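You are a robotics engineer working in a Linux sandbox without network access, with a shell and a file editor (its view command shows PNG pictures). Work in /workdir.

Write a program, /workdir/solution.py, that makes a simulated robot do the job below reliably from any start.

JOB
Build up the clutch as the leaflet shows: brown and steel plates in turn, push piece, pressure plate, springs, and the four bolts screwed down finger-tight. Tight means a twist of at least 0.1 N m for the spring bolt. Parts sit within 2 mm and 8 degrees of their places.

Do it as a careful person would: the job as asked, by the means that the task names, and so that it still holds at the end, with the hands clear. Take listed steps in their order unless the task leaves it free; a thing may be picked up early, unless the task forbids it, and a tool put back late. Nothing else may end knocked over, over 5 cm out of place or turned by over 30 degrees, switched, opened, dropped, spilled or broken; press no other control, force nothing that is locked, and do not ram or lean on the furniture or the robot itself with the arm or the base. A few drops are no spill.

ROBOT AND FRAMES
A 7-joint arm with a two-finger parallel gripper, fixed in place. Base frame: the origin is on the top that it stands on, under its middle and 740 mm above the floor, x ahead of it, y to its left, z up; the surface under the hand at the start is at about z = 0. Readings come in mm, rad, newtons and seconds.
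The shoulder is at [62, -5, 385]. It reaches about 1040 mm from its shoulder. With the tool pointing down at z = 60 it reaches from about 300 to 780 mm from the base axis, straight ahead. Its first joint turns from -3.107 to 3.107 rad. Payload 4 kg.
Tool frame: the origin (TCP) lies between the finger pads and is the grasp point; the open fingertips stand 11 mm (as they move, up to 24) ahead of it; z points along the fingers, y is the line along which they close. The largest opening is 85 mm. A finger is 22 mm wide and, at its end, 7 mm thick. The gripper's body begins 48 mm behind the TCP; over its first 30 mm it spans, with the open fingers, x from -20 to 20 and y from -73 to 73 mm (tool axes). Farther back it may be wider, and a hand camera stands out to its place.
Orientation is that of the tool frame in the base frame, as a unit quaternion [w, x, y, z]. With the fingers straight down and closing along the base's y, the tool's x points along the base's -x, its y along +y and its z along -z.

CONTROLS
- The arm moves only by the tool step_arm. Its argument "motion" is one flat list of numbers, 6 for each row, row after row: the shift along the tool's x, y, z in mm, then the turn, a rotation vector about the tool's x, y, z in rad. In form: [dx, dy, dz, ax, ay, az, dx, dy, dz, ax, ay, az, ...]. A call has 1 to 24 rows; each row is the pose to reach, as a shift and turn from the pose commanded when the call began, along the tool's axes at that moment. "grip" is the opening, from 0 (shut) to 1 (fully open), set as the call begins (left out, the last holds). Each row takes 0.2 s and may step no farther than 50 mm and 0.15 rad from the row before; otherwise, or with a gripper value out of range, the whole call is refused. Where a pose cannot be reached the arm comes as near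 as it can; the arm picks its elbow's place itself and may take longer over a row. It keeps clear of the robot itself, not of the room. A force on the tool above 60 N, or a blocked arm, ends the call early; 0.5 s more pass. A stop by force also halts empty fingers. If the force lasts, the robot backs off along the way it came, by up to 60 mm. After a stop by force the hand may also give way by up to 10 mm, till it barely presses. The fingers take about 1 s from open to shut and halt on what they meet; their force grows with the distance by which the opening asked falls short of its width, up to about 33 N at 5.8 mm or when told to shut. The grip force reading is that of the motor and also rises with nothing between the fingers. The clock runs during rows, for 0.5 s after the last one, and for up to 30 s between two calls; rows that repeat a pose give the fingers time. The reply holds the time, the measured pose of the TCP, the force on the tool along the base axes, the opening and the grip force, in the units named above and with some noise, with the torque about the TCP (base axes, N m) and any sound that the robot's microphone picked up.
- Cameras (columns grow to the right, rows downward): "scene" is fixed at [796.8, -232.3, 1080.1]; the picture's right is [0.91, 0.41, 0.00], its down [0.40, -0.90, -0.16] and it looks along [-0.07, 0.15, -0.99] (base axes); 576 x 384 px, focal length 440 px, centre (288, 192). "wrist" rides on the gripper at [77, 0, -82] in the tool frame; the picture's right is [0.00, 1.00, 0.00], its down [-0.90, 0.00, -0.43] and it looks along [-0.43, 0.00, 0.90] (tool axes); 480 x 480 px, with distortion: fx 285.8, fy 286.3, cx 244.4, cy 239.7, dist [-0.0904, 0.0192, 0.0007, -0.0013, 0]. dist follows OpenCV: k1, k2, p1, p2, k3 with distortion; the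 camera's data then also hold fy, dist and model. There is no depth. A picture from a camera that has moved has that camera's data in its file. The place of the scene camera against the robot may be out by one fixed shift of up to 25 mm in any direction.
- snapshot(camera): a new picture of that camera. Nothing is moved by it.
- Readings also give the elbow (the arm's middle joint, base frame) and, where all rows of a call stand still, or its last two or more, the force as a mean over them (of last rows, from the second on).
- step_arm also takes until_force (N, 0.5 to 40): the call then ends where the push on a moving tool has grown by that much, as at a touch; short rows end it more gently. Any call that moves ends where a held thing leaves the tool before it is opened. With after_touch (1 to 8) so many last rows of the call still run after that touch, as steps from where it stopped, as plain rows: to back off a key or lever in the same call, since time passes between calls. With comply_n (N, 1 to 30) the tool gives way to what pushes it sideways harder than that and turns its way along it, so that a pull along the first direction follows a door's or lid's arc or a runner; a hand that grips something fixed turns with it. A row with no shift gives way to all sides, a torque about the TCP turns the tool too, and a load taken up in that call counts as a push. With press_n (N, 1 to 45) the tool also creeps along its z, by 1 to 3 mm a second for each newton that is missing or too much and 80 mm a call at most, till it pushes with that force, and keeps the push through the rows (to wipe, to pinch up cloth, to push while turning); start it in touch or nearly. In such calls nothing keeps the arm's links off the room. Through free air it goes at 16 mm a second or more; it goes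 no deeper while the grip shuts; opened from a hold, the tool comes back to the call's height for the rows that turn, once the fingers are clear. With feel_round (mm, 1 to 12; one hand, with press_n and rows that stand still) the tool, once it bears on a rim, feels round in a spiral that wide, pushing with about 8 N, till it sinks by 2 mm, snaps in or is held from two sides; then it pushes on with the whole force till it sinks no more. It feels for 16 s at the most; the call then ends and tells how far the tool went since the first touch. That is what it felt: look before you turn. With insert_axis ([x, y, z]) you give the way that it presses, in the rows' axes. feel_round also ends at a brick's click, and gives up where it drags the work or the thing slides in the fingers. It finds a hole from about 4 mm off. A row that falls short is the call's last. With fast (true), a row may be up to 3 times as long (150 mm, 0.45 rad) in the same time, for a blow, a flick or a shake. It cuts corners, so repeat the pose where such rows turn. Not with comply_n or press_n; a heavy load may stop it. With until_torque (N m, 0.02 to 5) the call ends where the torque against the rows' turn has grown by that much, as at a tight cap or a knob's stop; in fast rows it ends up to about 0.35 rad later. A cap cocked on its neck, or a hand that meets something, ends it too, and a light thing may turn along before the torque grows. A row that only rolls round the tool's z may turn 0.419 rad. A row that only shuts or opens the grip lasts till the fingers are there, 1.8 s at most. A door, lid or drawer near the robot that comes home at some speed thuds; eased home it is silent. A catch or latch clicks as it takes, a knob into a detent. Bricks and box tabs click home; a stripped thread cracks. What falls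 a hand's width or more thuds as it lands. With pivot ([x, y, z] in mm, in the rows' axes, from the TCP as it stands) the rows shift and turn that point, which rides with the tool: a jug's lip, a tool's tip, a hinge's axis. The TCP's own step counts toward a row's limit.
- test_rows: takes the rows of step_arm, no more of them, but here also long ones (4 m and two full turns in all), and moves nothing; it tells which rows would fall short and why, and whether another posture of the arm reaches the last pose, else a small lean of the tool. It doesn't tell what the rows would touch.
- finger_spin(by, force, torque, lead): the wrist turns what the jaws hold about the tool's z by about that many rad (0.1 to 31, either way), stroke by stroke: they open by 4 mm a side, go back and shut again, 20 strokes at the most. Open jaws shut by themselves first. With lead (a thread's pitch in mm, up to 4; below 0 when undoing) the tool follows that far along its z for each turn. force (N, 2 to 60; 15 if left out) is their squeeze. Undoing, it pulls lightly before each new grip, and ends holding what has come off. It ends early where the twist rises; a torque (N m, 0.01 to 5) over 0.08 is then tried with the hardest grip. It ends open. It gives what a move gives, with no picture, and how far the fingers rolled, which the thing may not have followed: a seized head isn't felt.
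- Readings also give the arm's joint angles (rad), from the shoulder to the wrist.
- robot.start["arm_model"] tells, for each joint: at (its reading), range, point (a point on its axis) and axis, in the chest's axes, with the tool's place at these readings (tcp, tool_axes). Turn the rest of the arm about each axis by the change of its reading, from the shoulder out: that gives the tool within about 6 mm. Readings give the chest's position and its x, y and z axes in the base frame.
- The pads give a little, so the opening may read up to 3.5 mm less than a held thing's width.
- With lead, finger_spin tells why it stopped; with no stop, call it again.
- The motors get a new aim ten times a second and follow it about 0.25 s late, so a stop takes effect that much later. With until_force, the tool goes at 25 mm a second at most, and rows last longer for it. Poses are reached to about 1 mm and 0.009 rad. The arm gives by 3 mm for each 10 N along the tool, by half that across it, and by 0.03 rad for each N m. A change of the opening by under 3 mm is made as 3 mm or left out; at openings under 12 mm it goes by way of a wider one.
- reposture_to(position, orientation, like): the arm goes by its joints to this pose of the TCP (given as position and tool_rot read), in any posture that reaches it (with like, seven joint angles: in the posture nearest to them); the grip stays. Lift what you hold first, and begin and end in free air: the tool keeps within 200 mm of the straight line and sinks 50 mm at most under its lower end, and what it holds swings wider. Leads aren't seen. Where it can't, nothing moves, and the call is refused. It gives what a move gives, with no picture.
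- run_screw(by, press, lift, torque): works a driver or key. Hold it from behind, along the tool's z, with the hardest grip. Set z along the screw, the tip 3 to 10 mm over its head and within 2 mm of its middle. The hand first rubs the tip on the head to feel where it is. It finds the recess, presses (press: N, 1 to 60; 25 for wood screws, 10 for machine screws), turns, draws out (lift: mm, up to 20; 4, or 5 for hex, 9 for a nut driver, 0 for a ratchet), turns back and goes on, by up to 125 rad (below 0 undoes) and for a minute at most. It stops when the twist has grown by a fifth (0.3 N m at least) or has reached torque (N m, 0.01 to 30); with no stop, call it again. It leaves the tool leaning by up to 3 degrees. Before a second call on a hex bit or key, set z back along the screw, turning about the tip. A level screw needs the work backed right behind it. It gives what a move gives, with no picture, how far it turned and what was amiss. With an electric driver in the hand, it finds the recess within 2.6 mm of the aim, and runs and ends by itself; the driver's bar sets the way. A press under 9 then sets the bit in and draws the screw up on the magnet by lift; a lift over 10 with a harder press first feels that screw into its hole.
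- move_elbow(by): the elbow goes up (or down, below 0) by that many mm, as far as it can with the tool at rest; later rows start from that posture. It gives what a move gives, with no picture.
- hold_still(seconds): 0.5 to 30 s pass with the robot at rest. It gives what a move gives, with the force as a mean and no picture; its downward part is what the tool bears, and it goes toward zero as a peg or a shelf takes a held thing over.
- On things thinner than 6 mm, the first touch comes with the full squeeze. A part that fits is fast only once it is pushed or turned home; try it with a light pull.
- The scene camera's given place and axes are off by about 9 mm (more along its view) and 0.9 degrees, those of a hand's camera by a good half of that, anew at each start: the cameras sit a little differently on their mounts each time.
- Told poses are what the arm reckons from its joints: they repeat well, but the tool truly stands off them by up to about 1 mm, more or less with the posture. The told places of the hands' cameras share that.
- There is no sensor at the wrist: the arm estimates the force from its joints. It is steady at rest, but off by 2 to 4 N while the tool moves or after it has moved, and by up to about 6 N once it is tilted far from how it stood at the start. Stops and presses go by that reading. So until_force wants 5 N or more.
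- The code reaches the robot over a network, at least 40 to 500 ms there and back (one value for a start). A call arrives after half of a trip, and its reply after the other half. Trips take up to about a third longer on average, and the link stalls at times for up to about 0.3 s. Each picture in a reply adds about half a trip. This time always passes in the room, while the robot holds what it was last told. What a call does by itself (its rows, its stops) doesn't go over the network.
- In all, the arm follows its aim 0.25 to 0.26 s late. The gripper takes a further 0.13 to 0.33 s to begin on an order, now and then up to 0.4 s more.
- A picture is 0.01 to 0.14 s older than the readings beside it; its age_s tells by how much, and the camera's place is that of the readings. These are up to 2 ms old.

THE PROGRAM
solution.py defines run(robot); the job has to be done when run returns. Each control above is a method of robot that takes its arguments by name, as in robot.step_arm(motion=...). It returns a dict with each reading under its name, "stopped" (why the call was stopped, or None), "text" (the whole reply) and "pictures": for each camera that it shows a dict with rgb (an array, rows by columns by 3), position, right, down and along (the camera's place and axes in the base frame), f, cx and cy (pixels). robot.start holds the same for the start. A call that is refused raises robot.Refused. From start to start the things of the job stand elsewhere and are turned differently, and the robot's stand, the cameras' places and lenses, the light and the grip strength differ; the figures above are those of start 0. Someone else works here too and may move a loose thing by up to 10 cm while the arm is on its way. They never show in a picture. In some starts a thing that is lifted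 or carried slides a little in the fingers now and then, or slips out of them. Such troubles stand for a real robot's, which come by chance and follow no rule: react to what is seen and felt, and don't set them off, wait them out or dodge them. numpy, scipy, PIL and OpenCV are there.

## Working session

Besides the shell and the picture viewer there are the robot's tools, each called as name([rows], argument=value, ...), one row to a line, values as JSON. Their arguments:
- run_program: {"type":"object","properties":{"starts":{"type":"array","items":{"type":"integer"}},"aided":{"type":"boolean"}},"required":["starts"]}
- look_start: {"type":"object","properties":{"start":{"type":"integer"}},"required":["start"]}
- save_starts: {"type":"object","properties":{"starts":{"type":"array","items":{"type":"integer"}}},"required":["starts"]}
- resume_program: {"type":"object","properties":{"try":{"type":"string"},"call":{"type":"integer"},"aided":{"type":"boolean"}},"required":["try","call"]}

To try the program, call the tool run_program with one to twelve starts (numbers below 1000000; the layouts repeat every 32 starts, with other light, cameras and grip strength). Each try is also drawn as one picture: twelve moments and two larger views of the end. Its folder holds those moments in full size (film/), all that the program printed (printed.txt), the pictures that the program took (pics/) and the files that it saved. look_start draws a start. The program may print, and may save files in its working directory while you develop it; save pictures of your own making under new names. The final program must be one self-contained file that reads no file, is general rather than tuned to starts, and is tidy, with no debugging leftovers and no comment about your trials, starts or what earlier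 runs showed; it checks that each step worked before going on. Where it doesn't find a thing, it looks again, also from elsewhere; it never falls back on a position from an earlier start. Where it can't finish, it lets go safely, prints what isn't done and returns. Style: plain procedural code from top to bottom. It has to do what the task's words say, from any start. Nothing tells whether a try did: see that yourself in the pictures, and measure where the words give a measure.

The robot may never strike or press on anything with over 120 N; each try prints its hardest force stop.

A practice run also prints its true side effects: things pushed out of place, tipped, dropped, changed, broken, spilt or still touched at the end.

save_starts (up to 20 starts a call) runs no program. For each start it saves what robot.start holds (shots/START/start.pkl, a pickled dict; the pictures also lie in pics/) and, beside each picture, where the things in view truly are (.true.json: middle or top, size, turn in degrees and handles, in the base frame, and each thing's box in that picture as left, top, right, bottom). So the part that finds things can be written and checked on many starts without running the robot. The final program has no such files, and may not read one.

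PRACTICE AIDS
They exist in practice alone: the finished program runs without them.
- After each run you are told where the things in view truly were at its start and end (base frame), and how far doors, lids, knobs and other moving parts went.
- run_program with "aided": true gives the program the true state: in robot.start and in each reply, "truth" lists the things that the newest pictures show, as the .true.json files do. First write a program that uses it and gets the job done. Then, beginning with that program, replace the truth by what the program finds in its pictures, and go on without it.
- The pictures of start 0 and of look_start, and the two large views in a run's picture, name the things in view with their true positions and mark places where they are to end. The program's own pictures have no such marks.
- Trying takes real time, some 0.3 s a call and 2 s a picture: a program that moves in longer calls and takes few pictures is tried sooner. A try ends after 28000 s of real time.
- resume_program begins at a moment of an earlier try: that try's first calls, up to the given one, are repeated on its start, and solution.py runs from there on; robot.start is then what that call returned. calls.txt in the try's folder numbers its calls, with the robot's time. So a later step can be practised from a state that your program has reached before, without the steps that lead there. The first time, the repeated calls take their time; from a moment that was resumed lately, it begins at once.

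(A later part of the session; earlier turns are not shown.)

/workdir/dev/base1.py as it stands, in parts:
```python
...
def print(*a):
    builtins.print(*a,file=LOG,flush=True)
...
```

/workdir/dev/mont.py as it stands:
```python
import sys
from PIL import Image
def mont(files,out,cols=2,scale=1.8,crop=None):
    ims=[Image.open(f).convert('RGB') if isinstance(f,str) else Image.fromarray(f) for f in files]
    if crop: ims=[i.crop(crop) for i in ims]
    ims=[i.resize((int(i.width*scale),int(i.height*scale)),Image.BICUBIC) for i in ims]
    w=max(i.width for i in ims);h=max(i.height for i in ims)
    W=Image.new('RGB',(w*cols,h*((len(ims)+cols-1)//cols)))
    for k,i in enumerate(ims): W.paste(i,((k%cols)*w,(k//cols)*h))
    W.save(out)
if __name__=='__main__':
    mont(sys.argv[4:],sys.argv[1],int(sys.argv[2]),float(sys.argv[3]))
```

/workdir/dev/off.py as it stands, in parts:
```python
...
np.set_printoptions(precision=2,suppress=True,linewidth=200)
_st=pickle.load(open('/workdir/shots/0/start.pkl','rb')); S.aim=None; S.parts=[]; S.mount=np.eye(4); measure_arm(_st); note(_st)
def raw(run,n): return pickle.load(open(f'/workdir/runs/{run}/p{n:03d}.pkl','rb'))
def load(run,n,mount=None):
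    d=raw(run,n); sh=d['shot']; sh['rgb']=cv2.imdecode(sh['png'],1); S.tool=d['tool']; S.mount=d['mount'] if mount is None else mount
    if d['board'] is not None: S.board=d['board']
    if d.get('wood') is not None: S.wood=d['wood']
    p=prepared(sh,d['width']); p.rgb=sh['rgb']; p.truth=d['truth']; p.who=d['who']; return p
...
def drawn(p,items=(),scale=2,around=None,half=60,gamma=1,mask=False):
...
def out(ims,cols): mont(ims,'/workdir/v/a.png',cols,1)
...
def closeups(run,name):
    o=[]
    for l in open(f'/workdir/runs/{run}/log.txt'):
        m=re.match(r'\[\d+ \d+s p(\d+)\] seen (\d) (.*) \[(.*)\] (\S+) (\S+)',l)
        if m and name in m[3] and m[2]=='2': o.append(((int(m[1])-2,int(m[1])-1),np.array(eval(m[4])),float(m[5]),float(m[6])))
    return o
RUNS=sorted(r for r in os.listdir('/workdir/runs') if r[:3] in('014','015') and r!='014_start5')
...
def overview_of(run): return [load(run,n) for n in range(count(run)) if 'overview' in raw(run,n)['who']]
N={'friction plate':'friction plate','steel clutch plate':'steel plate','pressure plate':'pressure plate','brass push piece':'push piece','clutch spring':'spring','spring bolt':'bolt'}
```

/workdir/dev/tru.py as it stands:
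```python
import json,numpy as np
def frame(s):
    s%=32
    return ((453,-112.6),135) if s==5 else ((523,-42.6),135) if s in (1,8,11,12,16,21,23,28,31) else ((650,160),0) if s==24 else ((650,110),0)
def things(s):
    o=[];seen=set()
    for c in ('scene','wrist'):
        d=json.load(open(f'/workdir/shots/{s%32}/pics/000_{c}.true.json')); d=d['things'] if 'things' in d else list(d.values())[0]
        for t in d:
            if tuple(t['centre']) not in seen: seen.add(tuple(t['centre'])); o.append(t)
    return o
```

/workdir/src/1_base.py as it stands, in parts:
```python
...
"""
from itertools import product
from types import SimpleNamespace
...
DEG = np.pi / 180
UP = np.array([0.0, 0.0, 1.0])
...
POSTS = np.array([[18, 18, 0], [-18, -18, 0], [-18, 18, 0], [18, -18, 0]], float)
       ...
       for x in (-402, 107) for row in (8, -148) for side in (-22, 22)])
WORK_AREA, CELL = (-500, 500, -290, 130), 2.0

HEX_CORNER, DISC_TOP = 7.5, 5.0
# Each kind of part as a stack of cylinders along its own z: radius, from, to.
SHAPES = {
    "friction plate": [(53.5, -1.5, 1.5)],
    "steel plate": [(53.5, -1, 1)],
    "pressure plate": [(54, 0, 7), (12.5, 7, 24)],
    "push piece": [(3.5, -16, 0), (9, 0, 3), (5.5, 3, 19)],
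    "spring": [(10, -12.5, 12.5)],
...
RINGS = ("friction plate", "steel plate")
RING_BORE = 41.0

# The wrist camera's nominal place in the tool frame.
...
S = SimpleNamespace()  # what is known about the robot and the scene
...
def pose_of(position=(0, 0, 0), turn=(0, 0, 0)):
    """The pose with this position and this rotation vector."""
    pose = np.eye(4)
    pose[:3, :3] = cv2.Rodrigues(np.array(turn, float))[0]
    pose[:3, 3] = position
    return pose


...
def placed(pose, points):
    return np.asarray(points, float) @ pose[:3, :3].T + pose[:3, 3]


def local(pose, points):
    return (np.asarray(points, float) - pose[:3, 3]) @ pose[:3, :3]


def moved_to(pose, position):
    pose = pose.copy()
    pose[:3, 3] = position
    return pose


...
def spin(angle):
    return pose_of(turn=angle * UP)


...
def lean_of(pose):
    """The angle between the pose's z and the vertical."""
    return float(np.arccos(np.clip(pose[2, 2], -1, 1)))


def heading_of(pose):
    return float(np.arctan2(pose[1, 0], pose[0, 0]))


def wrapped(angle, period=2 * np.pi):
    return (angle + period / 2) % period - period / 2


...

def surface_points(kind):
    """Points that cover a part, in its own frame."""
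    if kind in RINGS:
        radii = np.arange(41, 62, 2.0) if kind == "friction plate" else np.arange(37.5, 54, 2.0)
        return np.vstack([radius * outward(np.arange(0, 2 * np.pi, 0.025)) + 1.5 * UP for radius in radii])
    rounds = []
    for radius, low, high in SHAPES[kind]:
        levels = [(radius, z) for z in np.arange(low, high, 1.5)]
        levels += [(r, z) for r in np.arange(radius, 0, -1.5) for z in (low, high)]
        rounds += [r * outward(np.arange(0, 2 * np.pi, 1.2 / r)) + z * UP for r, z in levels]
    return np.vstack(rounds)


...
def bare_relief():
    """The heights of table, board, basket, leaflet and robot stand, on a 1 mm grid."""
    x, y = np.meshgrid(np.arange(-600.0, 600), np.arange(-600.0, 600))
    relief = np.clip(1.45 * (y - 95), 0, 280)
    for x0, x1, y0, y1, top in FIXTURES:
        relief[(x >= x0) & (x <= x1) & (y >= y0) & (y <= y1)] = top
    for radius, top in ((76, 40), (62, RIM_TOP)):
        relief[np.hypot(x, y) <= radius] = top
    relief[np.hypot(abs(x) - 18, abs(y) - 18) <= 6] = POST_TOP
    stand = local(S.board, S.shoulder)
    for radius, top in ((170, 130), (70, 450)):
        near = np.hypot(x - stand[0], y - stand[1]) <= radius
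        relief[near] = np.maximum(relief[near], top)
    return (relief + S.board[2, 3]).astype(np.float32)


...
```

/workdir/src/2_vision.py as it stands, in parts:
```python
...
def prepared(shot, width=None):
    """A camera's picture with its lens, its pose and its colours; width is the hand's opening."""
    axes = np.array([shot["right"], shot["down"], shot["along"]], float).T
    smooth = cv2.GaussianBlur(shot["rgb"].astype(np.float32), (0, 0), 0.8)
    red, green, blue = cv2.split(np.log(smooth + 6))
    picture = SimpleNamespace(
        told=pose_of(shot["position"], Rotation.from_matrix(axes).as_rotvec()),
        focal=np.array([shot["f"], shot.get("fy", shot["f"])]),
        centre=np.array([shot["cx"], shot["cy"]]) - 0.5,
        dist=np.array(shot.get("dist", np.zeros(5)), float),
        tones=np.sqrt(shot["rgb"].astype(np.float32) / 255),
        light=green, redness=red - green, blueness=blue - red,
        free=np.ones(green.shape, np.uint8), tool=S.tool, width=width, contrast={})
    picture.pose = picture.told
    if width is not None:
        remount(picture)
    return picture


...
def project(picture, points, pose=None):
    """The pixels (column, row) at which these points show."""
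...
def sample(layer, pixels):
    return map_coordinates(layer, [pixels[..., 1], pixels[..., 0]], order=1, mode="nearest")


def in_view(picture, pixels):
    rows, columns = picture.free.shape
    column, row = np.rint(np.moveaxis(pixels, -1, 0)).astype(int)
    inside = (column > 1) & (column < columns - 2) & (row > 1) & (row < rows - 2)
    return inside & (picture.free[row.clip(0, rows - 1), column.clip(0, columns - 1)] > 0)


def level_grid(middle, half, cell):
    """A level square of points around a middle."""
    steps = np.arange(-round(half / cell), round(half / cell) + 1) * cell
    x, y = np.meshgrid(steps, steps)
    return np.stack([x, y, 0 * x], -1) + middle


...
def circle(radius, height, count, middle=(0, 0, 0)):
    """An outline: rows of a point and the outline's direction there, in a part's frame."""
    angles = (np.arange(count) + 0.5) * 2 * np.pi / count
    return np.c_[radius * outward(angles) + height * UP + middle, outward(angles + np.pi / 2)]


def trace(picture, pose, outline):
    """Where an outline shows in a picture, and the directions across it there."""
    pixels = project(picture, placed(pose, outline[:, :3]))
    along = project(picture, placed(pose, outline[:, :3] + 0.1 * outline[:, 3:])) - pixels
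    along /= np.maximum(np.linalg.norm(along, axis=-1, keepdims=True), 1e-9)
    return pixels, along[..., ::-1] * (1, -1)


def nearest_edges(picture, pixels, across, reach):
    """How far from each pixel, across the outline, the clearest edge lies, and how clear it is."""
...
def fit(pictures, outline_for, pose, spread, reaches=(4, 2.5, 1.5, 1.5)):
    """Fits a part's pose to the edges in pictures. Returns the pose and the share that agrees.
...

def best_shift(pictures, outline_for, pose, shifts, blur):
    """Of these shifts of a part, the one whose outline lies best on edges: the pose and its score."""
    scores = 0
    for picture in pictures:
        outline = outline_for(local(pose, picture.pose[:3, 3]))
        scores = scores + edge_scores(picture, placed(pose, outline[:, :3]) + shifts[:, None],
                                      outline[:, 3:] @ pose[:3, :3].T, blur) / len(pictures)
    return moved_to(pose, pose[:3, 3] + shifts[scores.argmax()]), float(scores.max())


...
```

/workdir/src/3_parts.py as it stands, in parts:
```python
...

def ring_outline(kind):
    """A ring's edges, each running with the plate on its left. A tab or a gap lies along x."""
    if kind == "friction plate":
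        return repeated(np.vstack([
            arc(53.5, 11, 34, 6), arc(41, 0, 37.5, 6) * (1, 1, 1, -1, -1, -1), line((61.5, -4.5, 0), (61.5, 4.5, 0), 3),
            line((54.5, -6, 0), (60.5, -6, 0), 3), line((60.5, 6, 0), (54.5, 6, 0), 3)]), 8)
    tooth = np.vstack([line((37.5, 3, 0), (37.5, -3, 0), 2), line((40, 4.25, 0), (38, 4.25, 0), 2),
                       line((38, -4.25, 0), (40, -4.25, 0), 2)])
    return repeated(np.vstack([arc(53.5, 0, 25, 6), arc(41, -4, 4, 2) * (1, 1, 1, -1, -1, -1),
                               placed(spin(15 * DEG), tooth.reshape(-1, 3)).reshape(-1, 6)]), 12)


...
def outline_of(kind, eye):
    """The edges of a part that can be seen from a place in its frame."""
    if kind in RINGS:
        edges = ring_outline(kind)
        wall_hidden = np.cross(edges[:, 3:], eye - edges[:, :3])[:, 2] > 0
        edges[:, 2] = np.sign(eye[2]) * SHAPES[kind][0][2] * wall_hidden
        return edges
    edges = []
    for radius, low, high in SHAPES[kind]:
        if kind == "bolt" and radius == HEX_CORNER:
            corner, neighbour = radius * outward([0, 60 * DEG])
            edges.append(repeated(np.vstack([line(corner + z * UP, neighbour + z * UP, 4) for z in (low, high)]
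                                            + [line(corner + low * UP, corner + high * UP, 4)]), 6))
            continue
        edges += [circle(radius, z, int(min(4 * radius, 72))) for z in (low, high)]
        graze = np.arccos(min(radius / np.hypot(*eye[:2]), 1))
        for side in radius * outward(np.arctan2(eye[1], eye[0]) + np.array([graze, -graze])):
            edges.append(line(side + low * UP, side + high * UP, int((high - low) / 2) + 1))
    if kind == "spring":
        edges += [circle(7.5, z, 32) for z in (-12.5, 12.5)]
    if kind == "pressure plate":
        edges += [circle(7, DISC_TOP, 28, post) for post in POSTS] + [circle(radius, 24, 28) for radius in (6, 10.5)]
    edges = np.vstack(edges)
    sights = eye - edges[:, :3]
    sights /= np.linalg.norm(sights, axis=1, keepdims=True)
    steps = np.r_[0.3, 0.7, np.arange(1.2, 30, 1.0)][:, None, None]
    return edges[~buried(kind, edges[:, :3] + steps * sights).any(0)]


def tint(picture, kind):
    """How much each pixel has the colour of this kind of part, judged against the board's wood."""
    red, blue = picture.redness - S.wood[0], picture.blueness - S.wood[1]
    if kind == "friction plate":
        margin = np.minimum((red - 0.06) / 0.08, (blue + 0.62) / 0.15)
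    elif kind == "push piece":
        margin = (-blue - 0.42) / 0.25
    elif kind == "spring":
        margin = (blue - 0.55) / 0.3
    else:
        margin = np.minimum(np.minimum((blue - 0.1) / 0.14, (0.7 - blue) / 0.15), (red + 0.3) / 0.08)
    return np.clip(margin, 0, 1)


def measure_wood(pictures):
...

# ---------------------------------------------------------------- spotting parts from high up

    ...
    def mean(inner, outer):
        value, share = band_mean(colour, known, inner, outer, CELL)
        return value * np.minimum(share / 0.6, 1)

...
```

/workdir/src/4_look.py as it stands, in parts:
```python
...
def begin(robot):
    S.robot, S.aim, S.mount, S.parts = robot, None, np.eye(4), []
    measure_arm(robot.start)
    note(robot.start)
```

View /workdir/v/a.png

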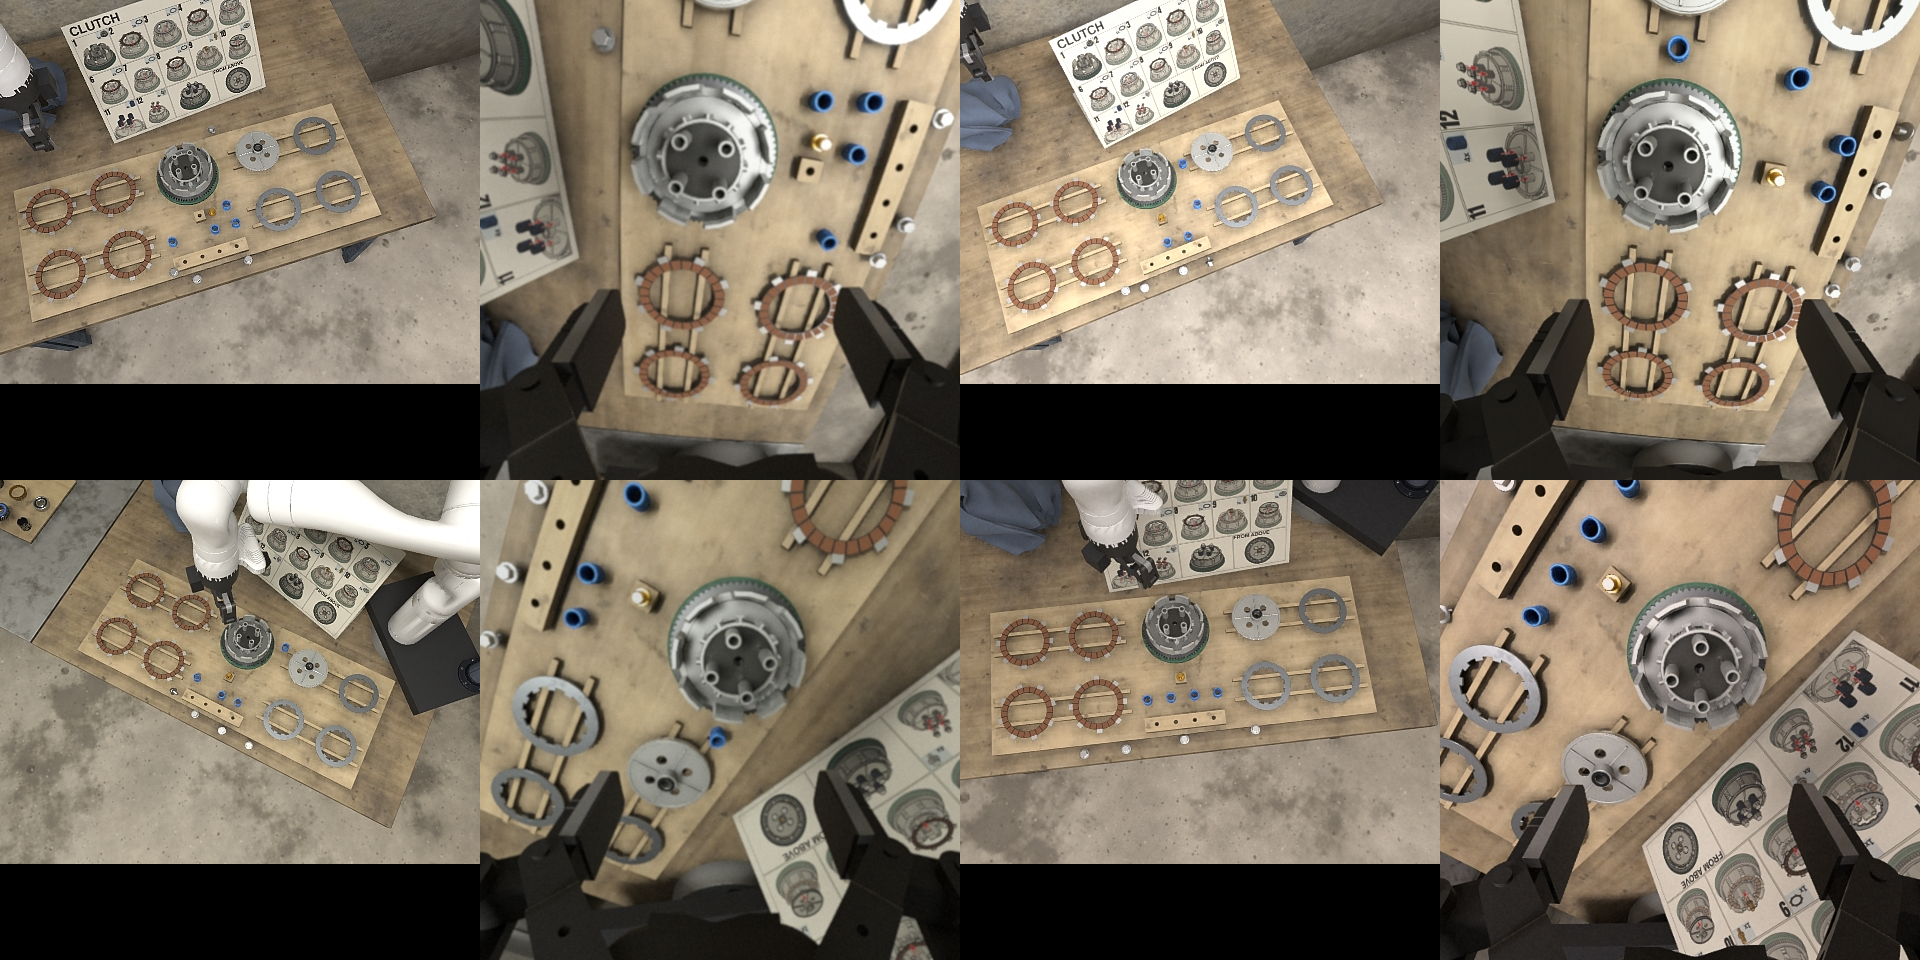

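```bash
cd /workdir; python3 - <<'E'
s=open('/workdir/src/1_base.py').read()
s=s.replace("WORK_AREA, CELL = (-500, 500, -290, 130), 2.0","WORK_AREA, CELL = (-500, 500, -290, 180), 2.0")
s=s.replace('''RING_BORE = 41.0
''','''PLATES = RINGS + ("pressure plate",)
PERIODS = {"friction plate": 45 * DEG, "steel plate": 30 * DEG, "pressure plate": 90 * DEG, "bolt": 60 * DEG}
RESTING_LEANS = {"push piece": (0, 102, 180), "spring": (0, 90), "bolt": (0, 63, 115, 180)}  # degrees
''')
s=s.replace('''    relief = np.clip(1.45 * (y - 95), 0, 280)
''','''    relief = np.clip(1.45 * (y - S.leaflet_foot), 0, 280)
''')
s=s.replace('''def surface_points(kind):''','''@cache
def surface_points(kind):''').replace("from itertools import product","from functools import cache\nfrom itertools import product")
open('/workdir/src/1_base.py','w').write(s)
s=open('/workdir/src/4_look.py').read()
s=s.replace("S.robot, S.aim, S.mount, S.parts = robot, None, np.eye(4), []","S.robot, S.aim, S.mount, S.parts, S.leaflet_foot = robot, None, np.eye(4), [], 95.0")
open('/workdir/src/4_look.py','w').write(s)
s=open('/workdir/dev/off.py').read()
s=s.replace("S.aim=None;","S.aim=None; S.leaflet_foot=95.;")
open('/workdir/dev/off.py','w').write(s)
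s=open('/workdir/src/3_parts.py').read()
s=s.replace("def ring_outline(kind):","@cache\ndef ring_outline(kind):").replace("edges = ring_outline(kind)\n","edges = ring_outline(kind).copy()\n")
i=s.index("# ---------------------------------------------------------------- spotting")
s=s[:i]+'''# ---------------------------------------------------------------- a part's exact pose

def colour_share(pictures, kind, pose, shifts):
    """For each of these shifts of a part, how much of its body shows its colour."""
    body = np.vstack([circle(max(radius - 6, 0.6 * radius), (low + high) / 2, 6 + int(radius / 3))[:, :3]
                      for radius, low, high in SHAPES[kind]])
    total, count = 0, 0
    for picture in pictures:
        pixels = project(picture, placed(pose, body) + shifts[:, None])
        seen = in_view(picture, pixels)
        total, count = total + (sample(tint(picture, kind), pixels) * seen).sum(1), count + seen.sum(1)
    return total / np.maximum(count, 0.3 * len(body))


def refit(pictures, kind, pose, shift, tilt, yaw, reaches=(3, 2, 1.5)):
    """Fits a part from a close guess. Returns its pose and how well the pictures bear it out."""
    spread = (*np.broadcast_to(shift, 3), tilt, tilt, yaw)
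    pose, agreeing = fit(pictures, partial(outline_of, kind), pose, spread, reaches)
    return pose, agreeing * min(1.0, colour_share(pictures, kind, pose, np.zeros((1, 3)))[0] / 0.6)


def best_yaw(pictures, kind, pose):
    """The part turned about its own axis so that its tabs, teeth, holes or flats lie on edges."""
    if kind not in PERIODS:
        return pose
    turns = [pose @ spin(angle) for angle in np.arange(-0.5, 0.5, 1 / 15) * PERIODS[kind]]
    return max(turns, key=lambda turn: shift_scores(pictures, partial(outline_of, kind), turn, np.zeros((1, 3)), 1.2))


def trial_poses(kind, place, floors, propped):
    """The ways in which a part may rest near a place: on a level floor, or propped on something."""
    if kind in PLATES:
        leans = (10, 20, 32, 45, 60) if propped else (0,)
    else:
        leans = (20, 40, 78, 140) if propped else RESTING_LEANS[kind]
    for lean in leans:
        step = 360 if lean % 180 == 0 else 30 if propped else 15
        for heading in range(0, 360, step):
            turn = spin(heading * DEG) @ pose_of(turn=(0, lean * DEG, 0)) @ spin(30 * DEG)
            height = -placed(turn, surface_points(kind))[:, 2].min()
            yield moved_to(turn, place * (1, 1, 0)), np.add(floors, height)


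def resolve(pictures, kind, place, within, floors, propped=False):
    """Searches pictures for a part near a place. Returns the best pose and its quality."""
    step, blur = (3.0, 3.0) if kind in PLATES else (2.0, 1.8)
    trials = []
    for pose, heights in trial_poses(kind, place, floors, propped):
        shifts = np.vstack([level_grid(height * UP, within, step).reshape(-1, 3) for height in heights])
        colour = colour_share(pictures, kind, pose, shifts)
        likely = np.argsort(-colour)[:max(40, len(shifts) // 8)]
        scores = 0.5 * colour[likely] + shift_scores(pictures, partial(outline_of, kind), pose, shifts[likely], blur)
        trials.append((scores.max(), moved_to(pose, pose[:3, 3] + shifts[likely[scores.argmax()]])))
    results = []
    for _, pose in sorted(trials, key=lambda trial: -trial[0])[:5]:
        pose = refit(pictures, kind, pose, 4, 0.1, 0, (7, 4, 2.5) if kind in PLATES else (4, 2.5))[0]
        results.append(refit(pictures, kind, best_yaw(pictures, kind, pose), 2, 0.1, 0.1))
    return max(results, key=lambda result: result[1])


'''+s[i:]
s=s.replace('''    red, blue = picture.redness - S.wood[0]''','''    if kind in picture.tints:
        return picture.tints[kind]
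    red, blue = picture.redness - S.wood[0]''').replace('''    return np.clip(margin, 0, 1)
''','''    picture.tints[kind] = np.clip(margin, 0, 1).astype(np.float32)
    return picture.tints[kind]
''')
open('/workdir/src/3_parts.py','w').write(s)
s=open('/workdir/src/2_vision.py').read()
s=s.replace("contrast={})","contrast={}, tints={})")
s=s.replace('''def best_shift(pictures, outline_for, pose, shifts, blur):
    """Of these shifts of a part, the one whose outline lies best on edges: the pose and its score."""''','''def shift_scores(pictures, outline_for, pose, shifts, blur):
    """For each of these shifts of a part, how well its outline lies on edges."""''').replace('''    return moved_to(pose, pose[:3, 3] + shifts[scores.argmax()]), float(scores.max())
''','''    return scores
''')
open('/workdir/src/2_vision.py','w').write(s)
s=open('/workdir/src/1_base.py').read()
s=s.replace("from functools import cache","from functools import cache, partial")
open('/workdir/src/1_base.py','w').write(s)
E
cat > /tmp/t.py <<'E'
exec(open('/workdir/dev/off.py').read())
rng=np.random.default_rng(0)
MID={'bolt':-2,'push piece':1.5,'pressure plate':12}
R={k:[] for k in SHAPES}; ims=[]
for run in RUNS:
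    P=overview_of(run); S.bare=bare_relief(); measure_wood(P)
    for name,kind in N.items():
        for ns,c,yaw,tilt in closeups(run,name):
            Q=[load(run,n) for n in ns]; t0=time.time()
            pose,q=resolve(Q,kind,c+rng.uniform(-5,5,3),10,(22,) if kind in PLATES else (0,12))
            d=placed(pose,[0,0,MID.get(kind,0)])-c
            dy=wrapped(heading_of(pose)-yaw*DEG,PERIODS.get(kind,1e-9))/DEG
            R[kind].append([*d,lean_of(pose)/DEG-tilt,dy,q,time.time()-t0])
            if np.abs(d).max()>2 or abs(lean_of(pose)/DEG-tilt)>3 or q<0.55:
                print(run,kind,tilt,np.array(R[kind][-1]))
                for p in Q: ims.append(drawn(p,[(placed(pose,outline_of(kind,local(pose,p.pose[:3,3]))[:,:3]),(255,0,0))],scale=3.5 if kind not in PLATES else 1.6,around=c,half=40 if kind not in PLATES else 87))
for k,v in R.items(): v=np.array(v); print(k,len(v),'med',np.median(v,0),'sd',v.std(0),'minq',v[:,5].min().round(2))
out(ims[:24],6)
E
python3 /tmp/t.py
```

```text
014_start16 spring 0.0 [-0.63  2.   -0.69  3.33 -0.    0.48  0.21]
014_start16 spring 0.0 [ 0.33 -0.1  -1.95  3.27  0.    0.53  0.21]
014_start16 bolt 180.0 [-0.99 -0.58 -1.69 -2.11 -5.71  0.55  0.5 ]
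014_start2 spring 0.0 [-1.07  0.77 -0.31  2.56  0.    0.54  0.21]
014_start2 spring 0.0 [-0.72  0.57 -0.18  4.35 -0.    0.52  0.21]
014_start2 bolt 115.0 [-0.84  1.02 -2.15 -4.5  -8.09  0.62  0.5 ]
015_start15 spring 0.0 [ 0.86  0.37 -1.05  4.66 -0.    0.4   0.21]
015_start15 spring 0.0 [ 0.42 -1.37 -2.54  4.1  -0.    0.59  0.21]
015_start22 spring 0.0 [ 0.92 -0.37 -1.63  1.09  0.    0.53  0.21]
015_start25 spring 0.0 [ 1.14 -0.66 -1.63  1.55  0.    0.5   0.23]
015_start25 bolt 0.0 [ 0.18 -0.76  0.4   3.01 -0.18  0.63  0.51]
015_start27 push piece 7.0 [ -0.85   0.99  -0.12 171.46  -0.     0.53   0.24]
015_start27 spring 0.0 [ 2.87  2.72 -3.1  89.37  0.    0.45  0.21]
015_start27 spring 0.0 [ 0.8  -0.04 -3.07  4.49  0.    0.58  0.21]
015_start28 spring 0.0 [-0.32  0.17  2.44  2.85  0.    0.44  0.22]
015_start28 spring 0.0 [-0.44  0.76 -2.23  2.52  0.    0.5   0.22]
015_start28 bolt 0.0 [-0.77  0.18 -2.36  1.15 -0.71  0.77  0.52]
015_start28 bolt 14.0 [-0.59  1.39  0.43 -9.62 -0.22  0.61  0.53]
015_start30 pressure plate 0.0 [ 0.29  1.5   1.36  0.97 -3.03  0.51  0.15]
015_start30 spring 0.0 [-0.27  1.26  0.14  4.48 -0.    0.45  0.21]
015_start30 spring 0.0 [ 0.46  1.22 -0.21  2.51 -0.    0.54  0.21]
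015_start30 bolt 0.0 [ 0.47 -0.28  0.49  3.03 -3.02  0.64  0.51]
015_start5 spring 0.0 [-0.38  0.18 -0.4   3.68  0.    0.48  0.21]
015_start5 spring 0.0 [-0.97 -0.99 -1.6   1.29  0.    0.49  0.21]
015_start5 bolt 0.0 [ 0.45 -0.64  0.61  3.73 -2.01  0.57  0.49]
015_start5 bolt 0.0 [-1.62 -1.43  0.1   5.7  -1.3   0.62  0.51]
015_start7 push piece 0.0 [-0.01 -0.34 -0.19  1.83  0.    0.52  0.25]
015_start7 spring 0.0 [ 0.56 -6.78 -4.55 82.22  0.    0.58  0.21]
015_start7 spring 0.0 [-1.92  1.46 -2.39 90.69  0.    0.48  0.21]
015_start7 bolt 115.0 [-0.68 -0.4  -0.63 -3.71  9.72  0.6   0.51]
015_start8 spring 0.0 [ 0.89  0.45 -1.56  2.99 -0.    0.49  0.22]
015_start8 spring 0.0 [ 0.42  0.94 -1.77  4.41 -0.    0.45  0.22]
015_start8 bolt 0.0 [-0.17  0.96  1.04  6.97 -0.11  0.62  0.51]
015_start9 spring 0.0 [0.09 0.52 1.08 2.68 0.   0.44 0.22]
015_start9 bolt 0.0 [ 0.52 -0.82  0.15  3.97  1.34  0.72  0.52]
friction plate 24 med [ 0.16 -0.2  -0.06  0.36 -0.1   0.76  0.11] sd [0.4  0.53 0.5  0.2  0.15 0.04 0.  ] minq 0.67
steel plate 24 med [-0.1  -0.4   0.34  0.66 -0.22  0.86  0.11] sd [0.45 0.58 0.57 0.43 0.23 0.05 0.  ] minq 0.68
pressure plate 12 med [-0.07 -0.1   0.54  1.59 -0.06  0.72  0.15] sd [ 0.66  0.81  0.55  0.42 26.97  0.07  0.  ] minq 0.51
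push piece 12 med [-0.   -0.36 -0.59  1.75  0.    0.63  0.24] sd [ 0.39  0.51  0.54 47.04  0.    0.05  0.  ] minq 0.52
spring 24 med [ 0.21  0.41 -1.3   3.13  0.    0.5   0.21] sd [ 0.94  1.7   1.43 27.95  0.    0.05  0.  ] minq 0.4
bolt 37 med [-0.08 -0.28 -0.24  1.85 -0.22  0.64  0.51] sd [0.55 0.68 0.96 2.93 5.18 0.05 0.01] minq 0.55
```

View /workdir/v/a.png

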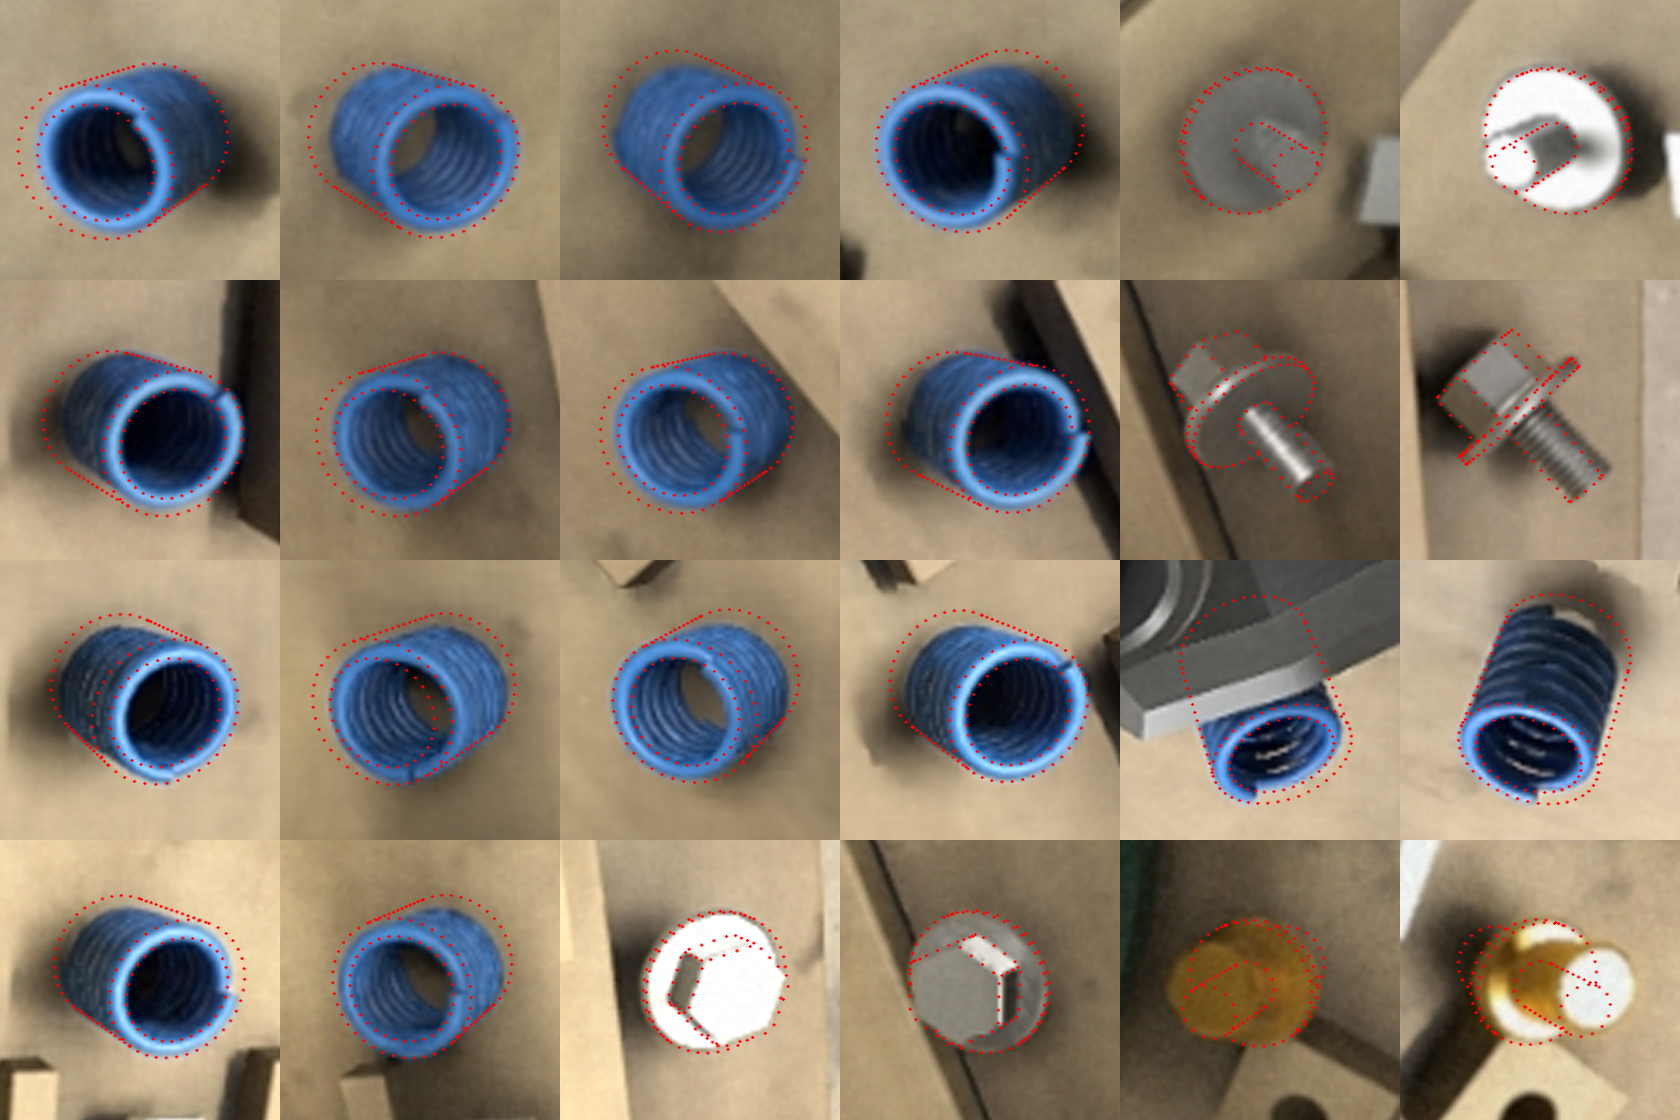

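```bash
cd /workdir; sed -i 's/edges += \[circle(7.5, z, 32) for z in (-12.5, 12.5)\]/edges += [circle(SPRING_BORE, z, 32) for z in SHAPES[kind][0][1:]]/' src/3_parts.py; sed -i 's/^HEX_CORNER, DISC_TOP = 7.5, 5.0/HEX_CORNER, SPRING_BORE, DISC_TOP = 7.5, 7.0, 5.0/' src/1_base.py
cat > /tmp/t.py <<'E'
exec(open('/workdir/dev/off.py').read())
MID={'bolt':-2,'push piece':1.5,'pressure plate':12}
kind=sys.argv[1]; name=[n for n in N if N[n]==kind][0]
D=[]
for run in RUNS:
    P=overview_of(run); measure_wood(P)
    for ns,c,yaw,tilt in closeups(run,name)[:2]:
        if tilt>1: continue
        Q=[load(run,n) for n in ns]; [tint(q,kind) for q in Q]
        D.append([Q,pose_of(c-MID.get(kind,0)*UP,yaw*DEG*UP),c])
def setd(v):
    global SPRING_BORE,DISC_TOP,HEX_CORNER
    if kind=='spring': SHAPES[kind]=[(v[0],-v[1],v[1])]; SPRING_BORE=v[2]
    if kind=='push piece': SHAPES[kind]=[(v[0],-16,0),(v[1],0,v[2]),(v[3],v[2],v[4])]
    if kind=='pressure plate': SHAPES[kind]=[(v[0],v[1],v[2]),(v[3],v[2],24)]; DISC_TOP=v[4]
    if kind=='bolt': HEX_CORNER=v[2]; SHAPES[kind]=[(3,-14.5,0),(v[0],0,v[1]),(v[2],v[1],v[3])]
v=np.array({'spring':[9.2,12.3,6.9],'push piece':[3.5,9,3,5.5,19],'pressure plate':[54,0,7,12.5,5],'bolt':[10.5,1.5,7.5,10.5]}[kind],float)
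def ev(v,keep=False):
    setd(v); s=[]
    for d in D:
        pose=fit(d[0],partial(outline_of,kind),d[1],(2,2,2,0,0,.05),(3,2) if keep else (1.5,))[0]
        if keep: d[1]=pose
        for p in d[0]:
            o=outline_of(kind,local(pose,p.pose[:3,3])); px,ac=trace(p,pose,o); k=in_view(p,px); sh,w=nearest_edges(p,px[k],ac[k],1.5); s.append(np.mean(w*np.exp(-(sh/.8)**2)))
    return np.mean(s)
for st in (.8,.4,.2):
    best=ev(v,True); best=ev(v)
    for i in range(len(v)):
        for sg in (1,-1):
            while 1:
                u=v.copy(); u[i]+=sg*st; e=ev(u)
                if e>best: best,v=e,u
                else: break
print(kind,v,best); ev(v,True); print(np.median([placed(d[1],[0,0,MID.get(kind,0)])-d[2] for d in D],0), np.median([d[1][2,3] for d in D]))
E
for k in spring "push piece"; do python3 /tmp/t.py "$k" & done; wait; for k in bolt "pressure plate"; do python3 /tmp/t.py "$k" & done; wait
```

```text
push piece [ 3.5  9.   1.   5.9 17.8] 0.5520102600397827
[-0.04 -0.34 -0.35] 28.468342291713967
spring [ 9.4 10.5  7.3] 0.6317448178111356
[ 0.04 -0.35 -0.09] 24.912759496442717
bolt [10.1  1.9  7.3 10.3] 0.5327497555697134
[-0.06 -0.52 -0.34] 14.828219575984662
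pressure plate [54.2  3.8  9.8 12.5  5. ] 0.5315276157121419
[-0.08 -0.16 -2.77] 19.227614347268876
```

```bash
cd /workdir; cat > /tmp/t.py <<'E'
exec(open('/workdir/dev/off.py').read())
ims=[]
SHAPES['push piece']=[(3.5,-16,0),(9,0,1.5),(5.9,1.5,18)]
SHAPES['pressure plate']=[(54,0,7),(12.5,2.5,22)]; DISC_TOP=2.5
run='015_start7'
P=overview_of(run); measure_wood(P)
ns,c,yaw,tilt=closeups(run,'pressure')[0]; Q=[load(run,n) for n in ns]
pose=fit(Q,partial(outline_of,'pressure plate'),pose_of(c*(1,1,0)+22*UP),(2,2,0,0,0,.05))[0]
for p in Q[:1]+[P[6]]: 
    ims.append(drawn(p,[(placed(pose,outline_of('pressure plate',local(pose,p.pose[:3,3]))[:,:3]),(255,0,0))],scale=5,around=c,half=80,gamma=1.5))
ims2=[]
for run in ('015_start15','015_start25'):
  ns,c,yaw,tilt=closeups(run,'push')[0]; Q=[load(run,n) for n in ns]
  pose=fit(Q,partial(outline_of,'push piece'),pose_of(c*(1,1,0)+28*UP),(2,2,0,0,0,.05))[0]
  for p in Q: ims2.append(drawn(p,[(placed(pose,outline_of('push piece',local(pose,p.pose[:3,3]))[:,:3]),(255,0,0))],scale=8,around=c,half=25))
out([np.hstack(ims),np.hstack(ims2)],1)
E
python3 /tmp/t.py
```

```text
(no output)
```

View /workdir/v/a.png

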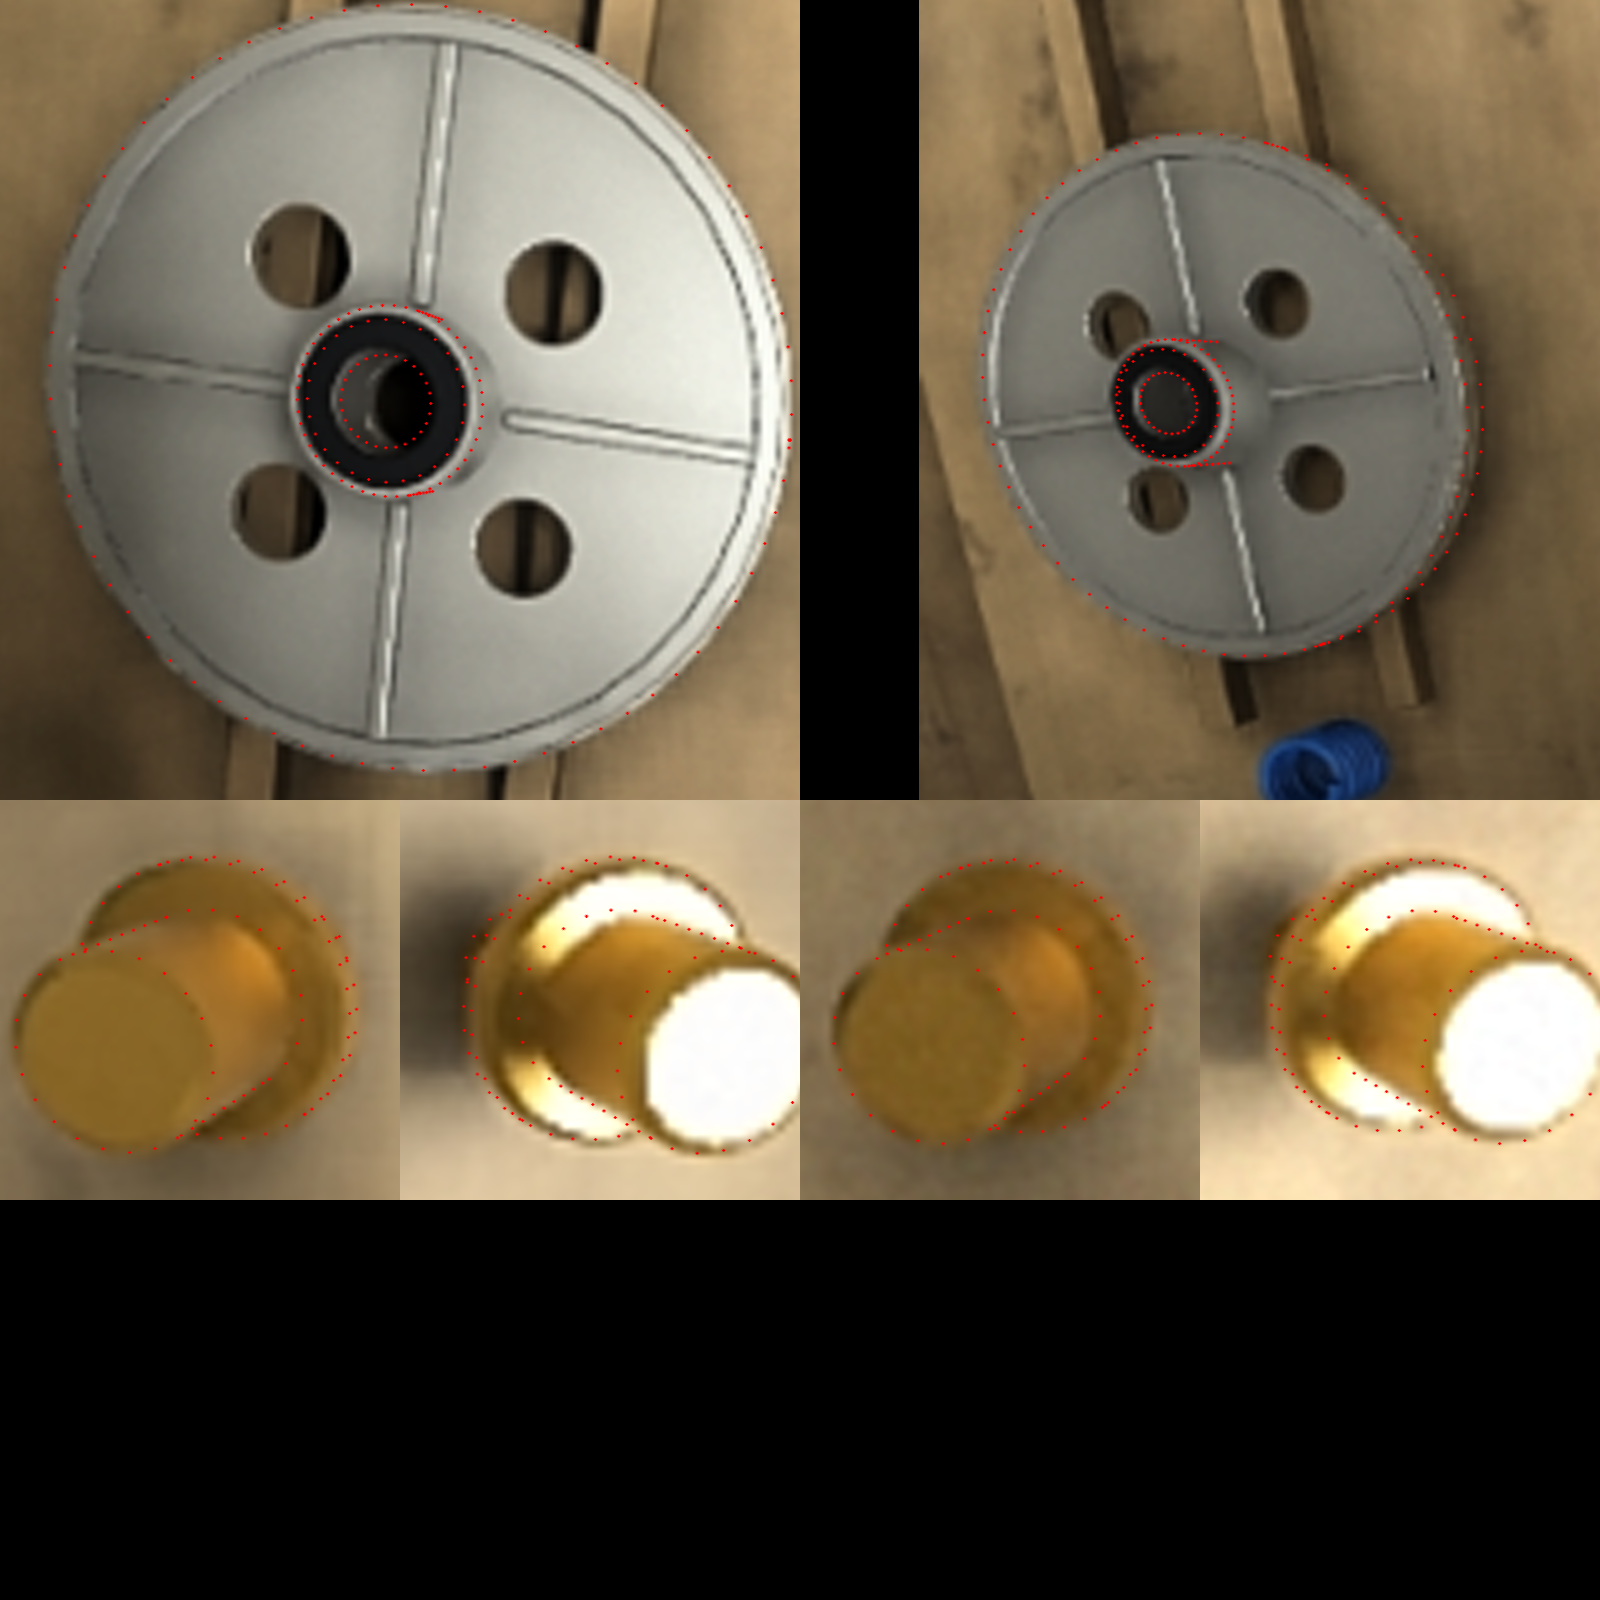

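```bash
cd /workdir; python3 - <<'E'
s=open('/workdir/src/3_parts.py').read()
s=s.replace('''edges += [circle(7, DISC_TOP, 28, post) for post in POSTS] + [circle(radius, 24, 28) for radius in (6, 10.5)]''',
'''edges += [circle(PP[0], SHAPES[kind][0][2], 32, post) for post in POSTS] + [circle(radius, 24, 28) for radius in PP[1:]]''')
open('/workdir/src/3_parts.py','w').write(s)
E
cat > /tmp/t.py <<'E'
exec(open('/workdir/dev/off.py').read())
kind='pressure plate'; D=[]
for run in RUNS:
    P=overview_of(run); measure_wood(P)
    for ns,c,yaw,tilt in closeups(run,kind)[:2]:
        Q=[load(run,n) for n in ns]; [tint(q,kind) for q in Q]
        D.append([Q,pose_of(c-12*UP,yaw*DEG*UP),c])
def setd(v):
    global PP
    SHAPES[kind]=[(v[0],v[1],v[2]),(v[3],v[2],24)]; PP=v[4:]
v=np.array([54,1,7,12.5,6.8,6.5,11.2])
def ev(v,keep=False):
    setd(v); s=[]
    for d in D:
        pose=fit(d[0],partial(outline_of,kind),d[1],(2,2,2,0,0,.05),(3,2) if keep else (1.5,))[0]
        if keep: d[1]=pose
        for p in d[0]:
            o=outline_of(kind,local(pose,p.pose[:3,3])); px,ac=trace(p,pose,o); k=in_view(p,px); sh,w=nearest_edges(p,px[k],ac[k],1.5); s.append(np.mean(w*np.exp(-(sh/.8)**2)))
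    return np.mean(s)
for st in (.8,.4,.2):
    best=ev(v,True); best=ev(v)
    for i in range(len(v)):
        for sg in (1,-1):
            while 1:
                u=v.copy(); u[i]+=sg*st; e=ev(u)
                if e>best: best,v=e,u
                else: break
print(kind,v,best); ev(v,True); print(np.array([d[1][2,3] for d in D]))
E
python3 /tmp/t.py
```

```text
pressure plate [54.   7.   7.  12.7  6.8  7.1 11.2] 0.6828118164859666
[23.03 21.89 22.89 22.53 22.9  23.81 21.84 22.43 21.94 23.12 22.05 22.98]
```

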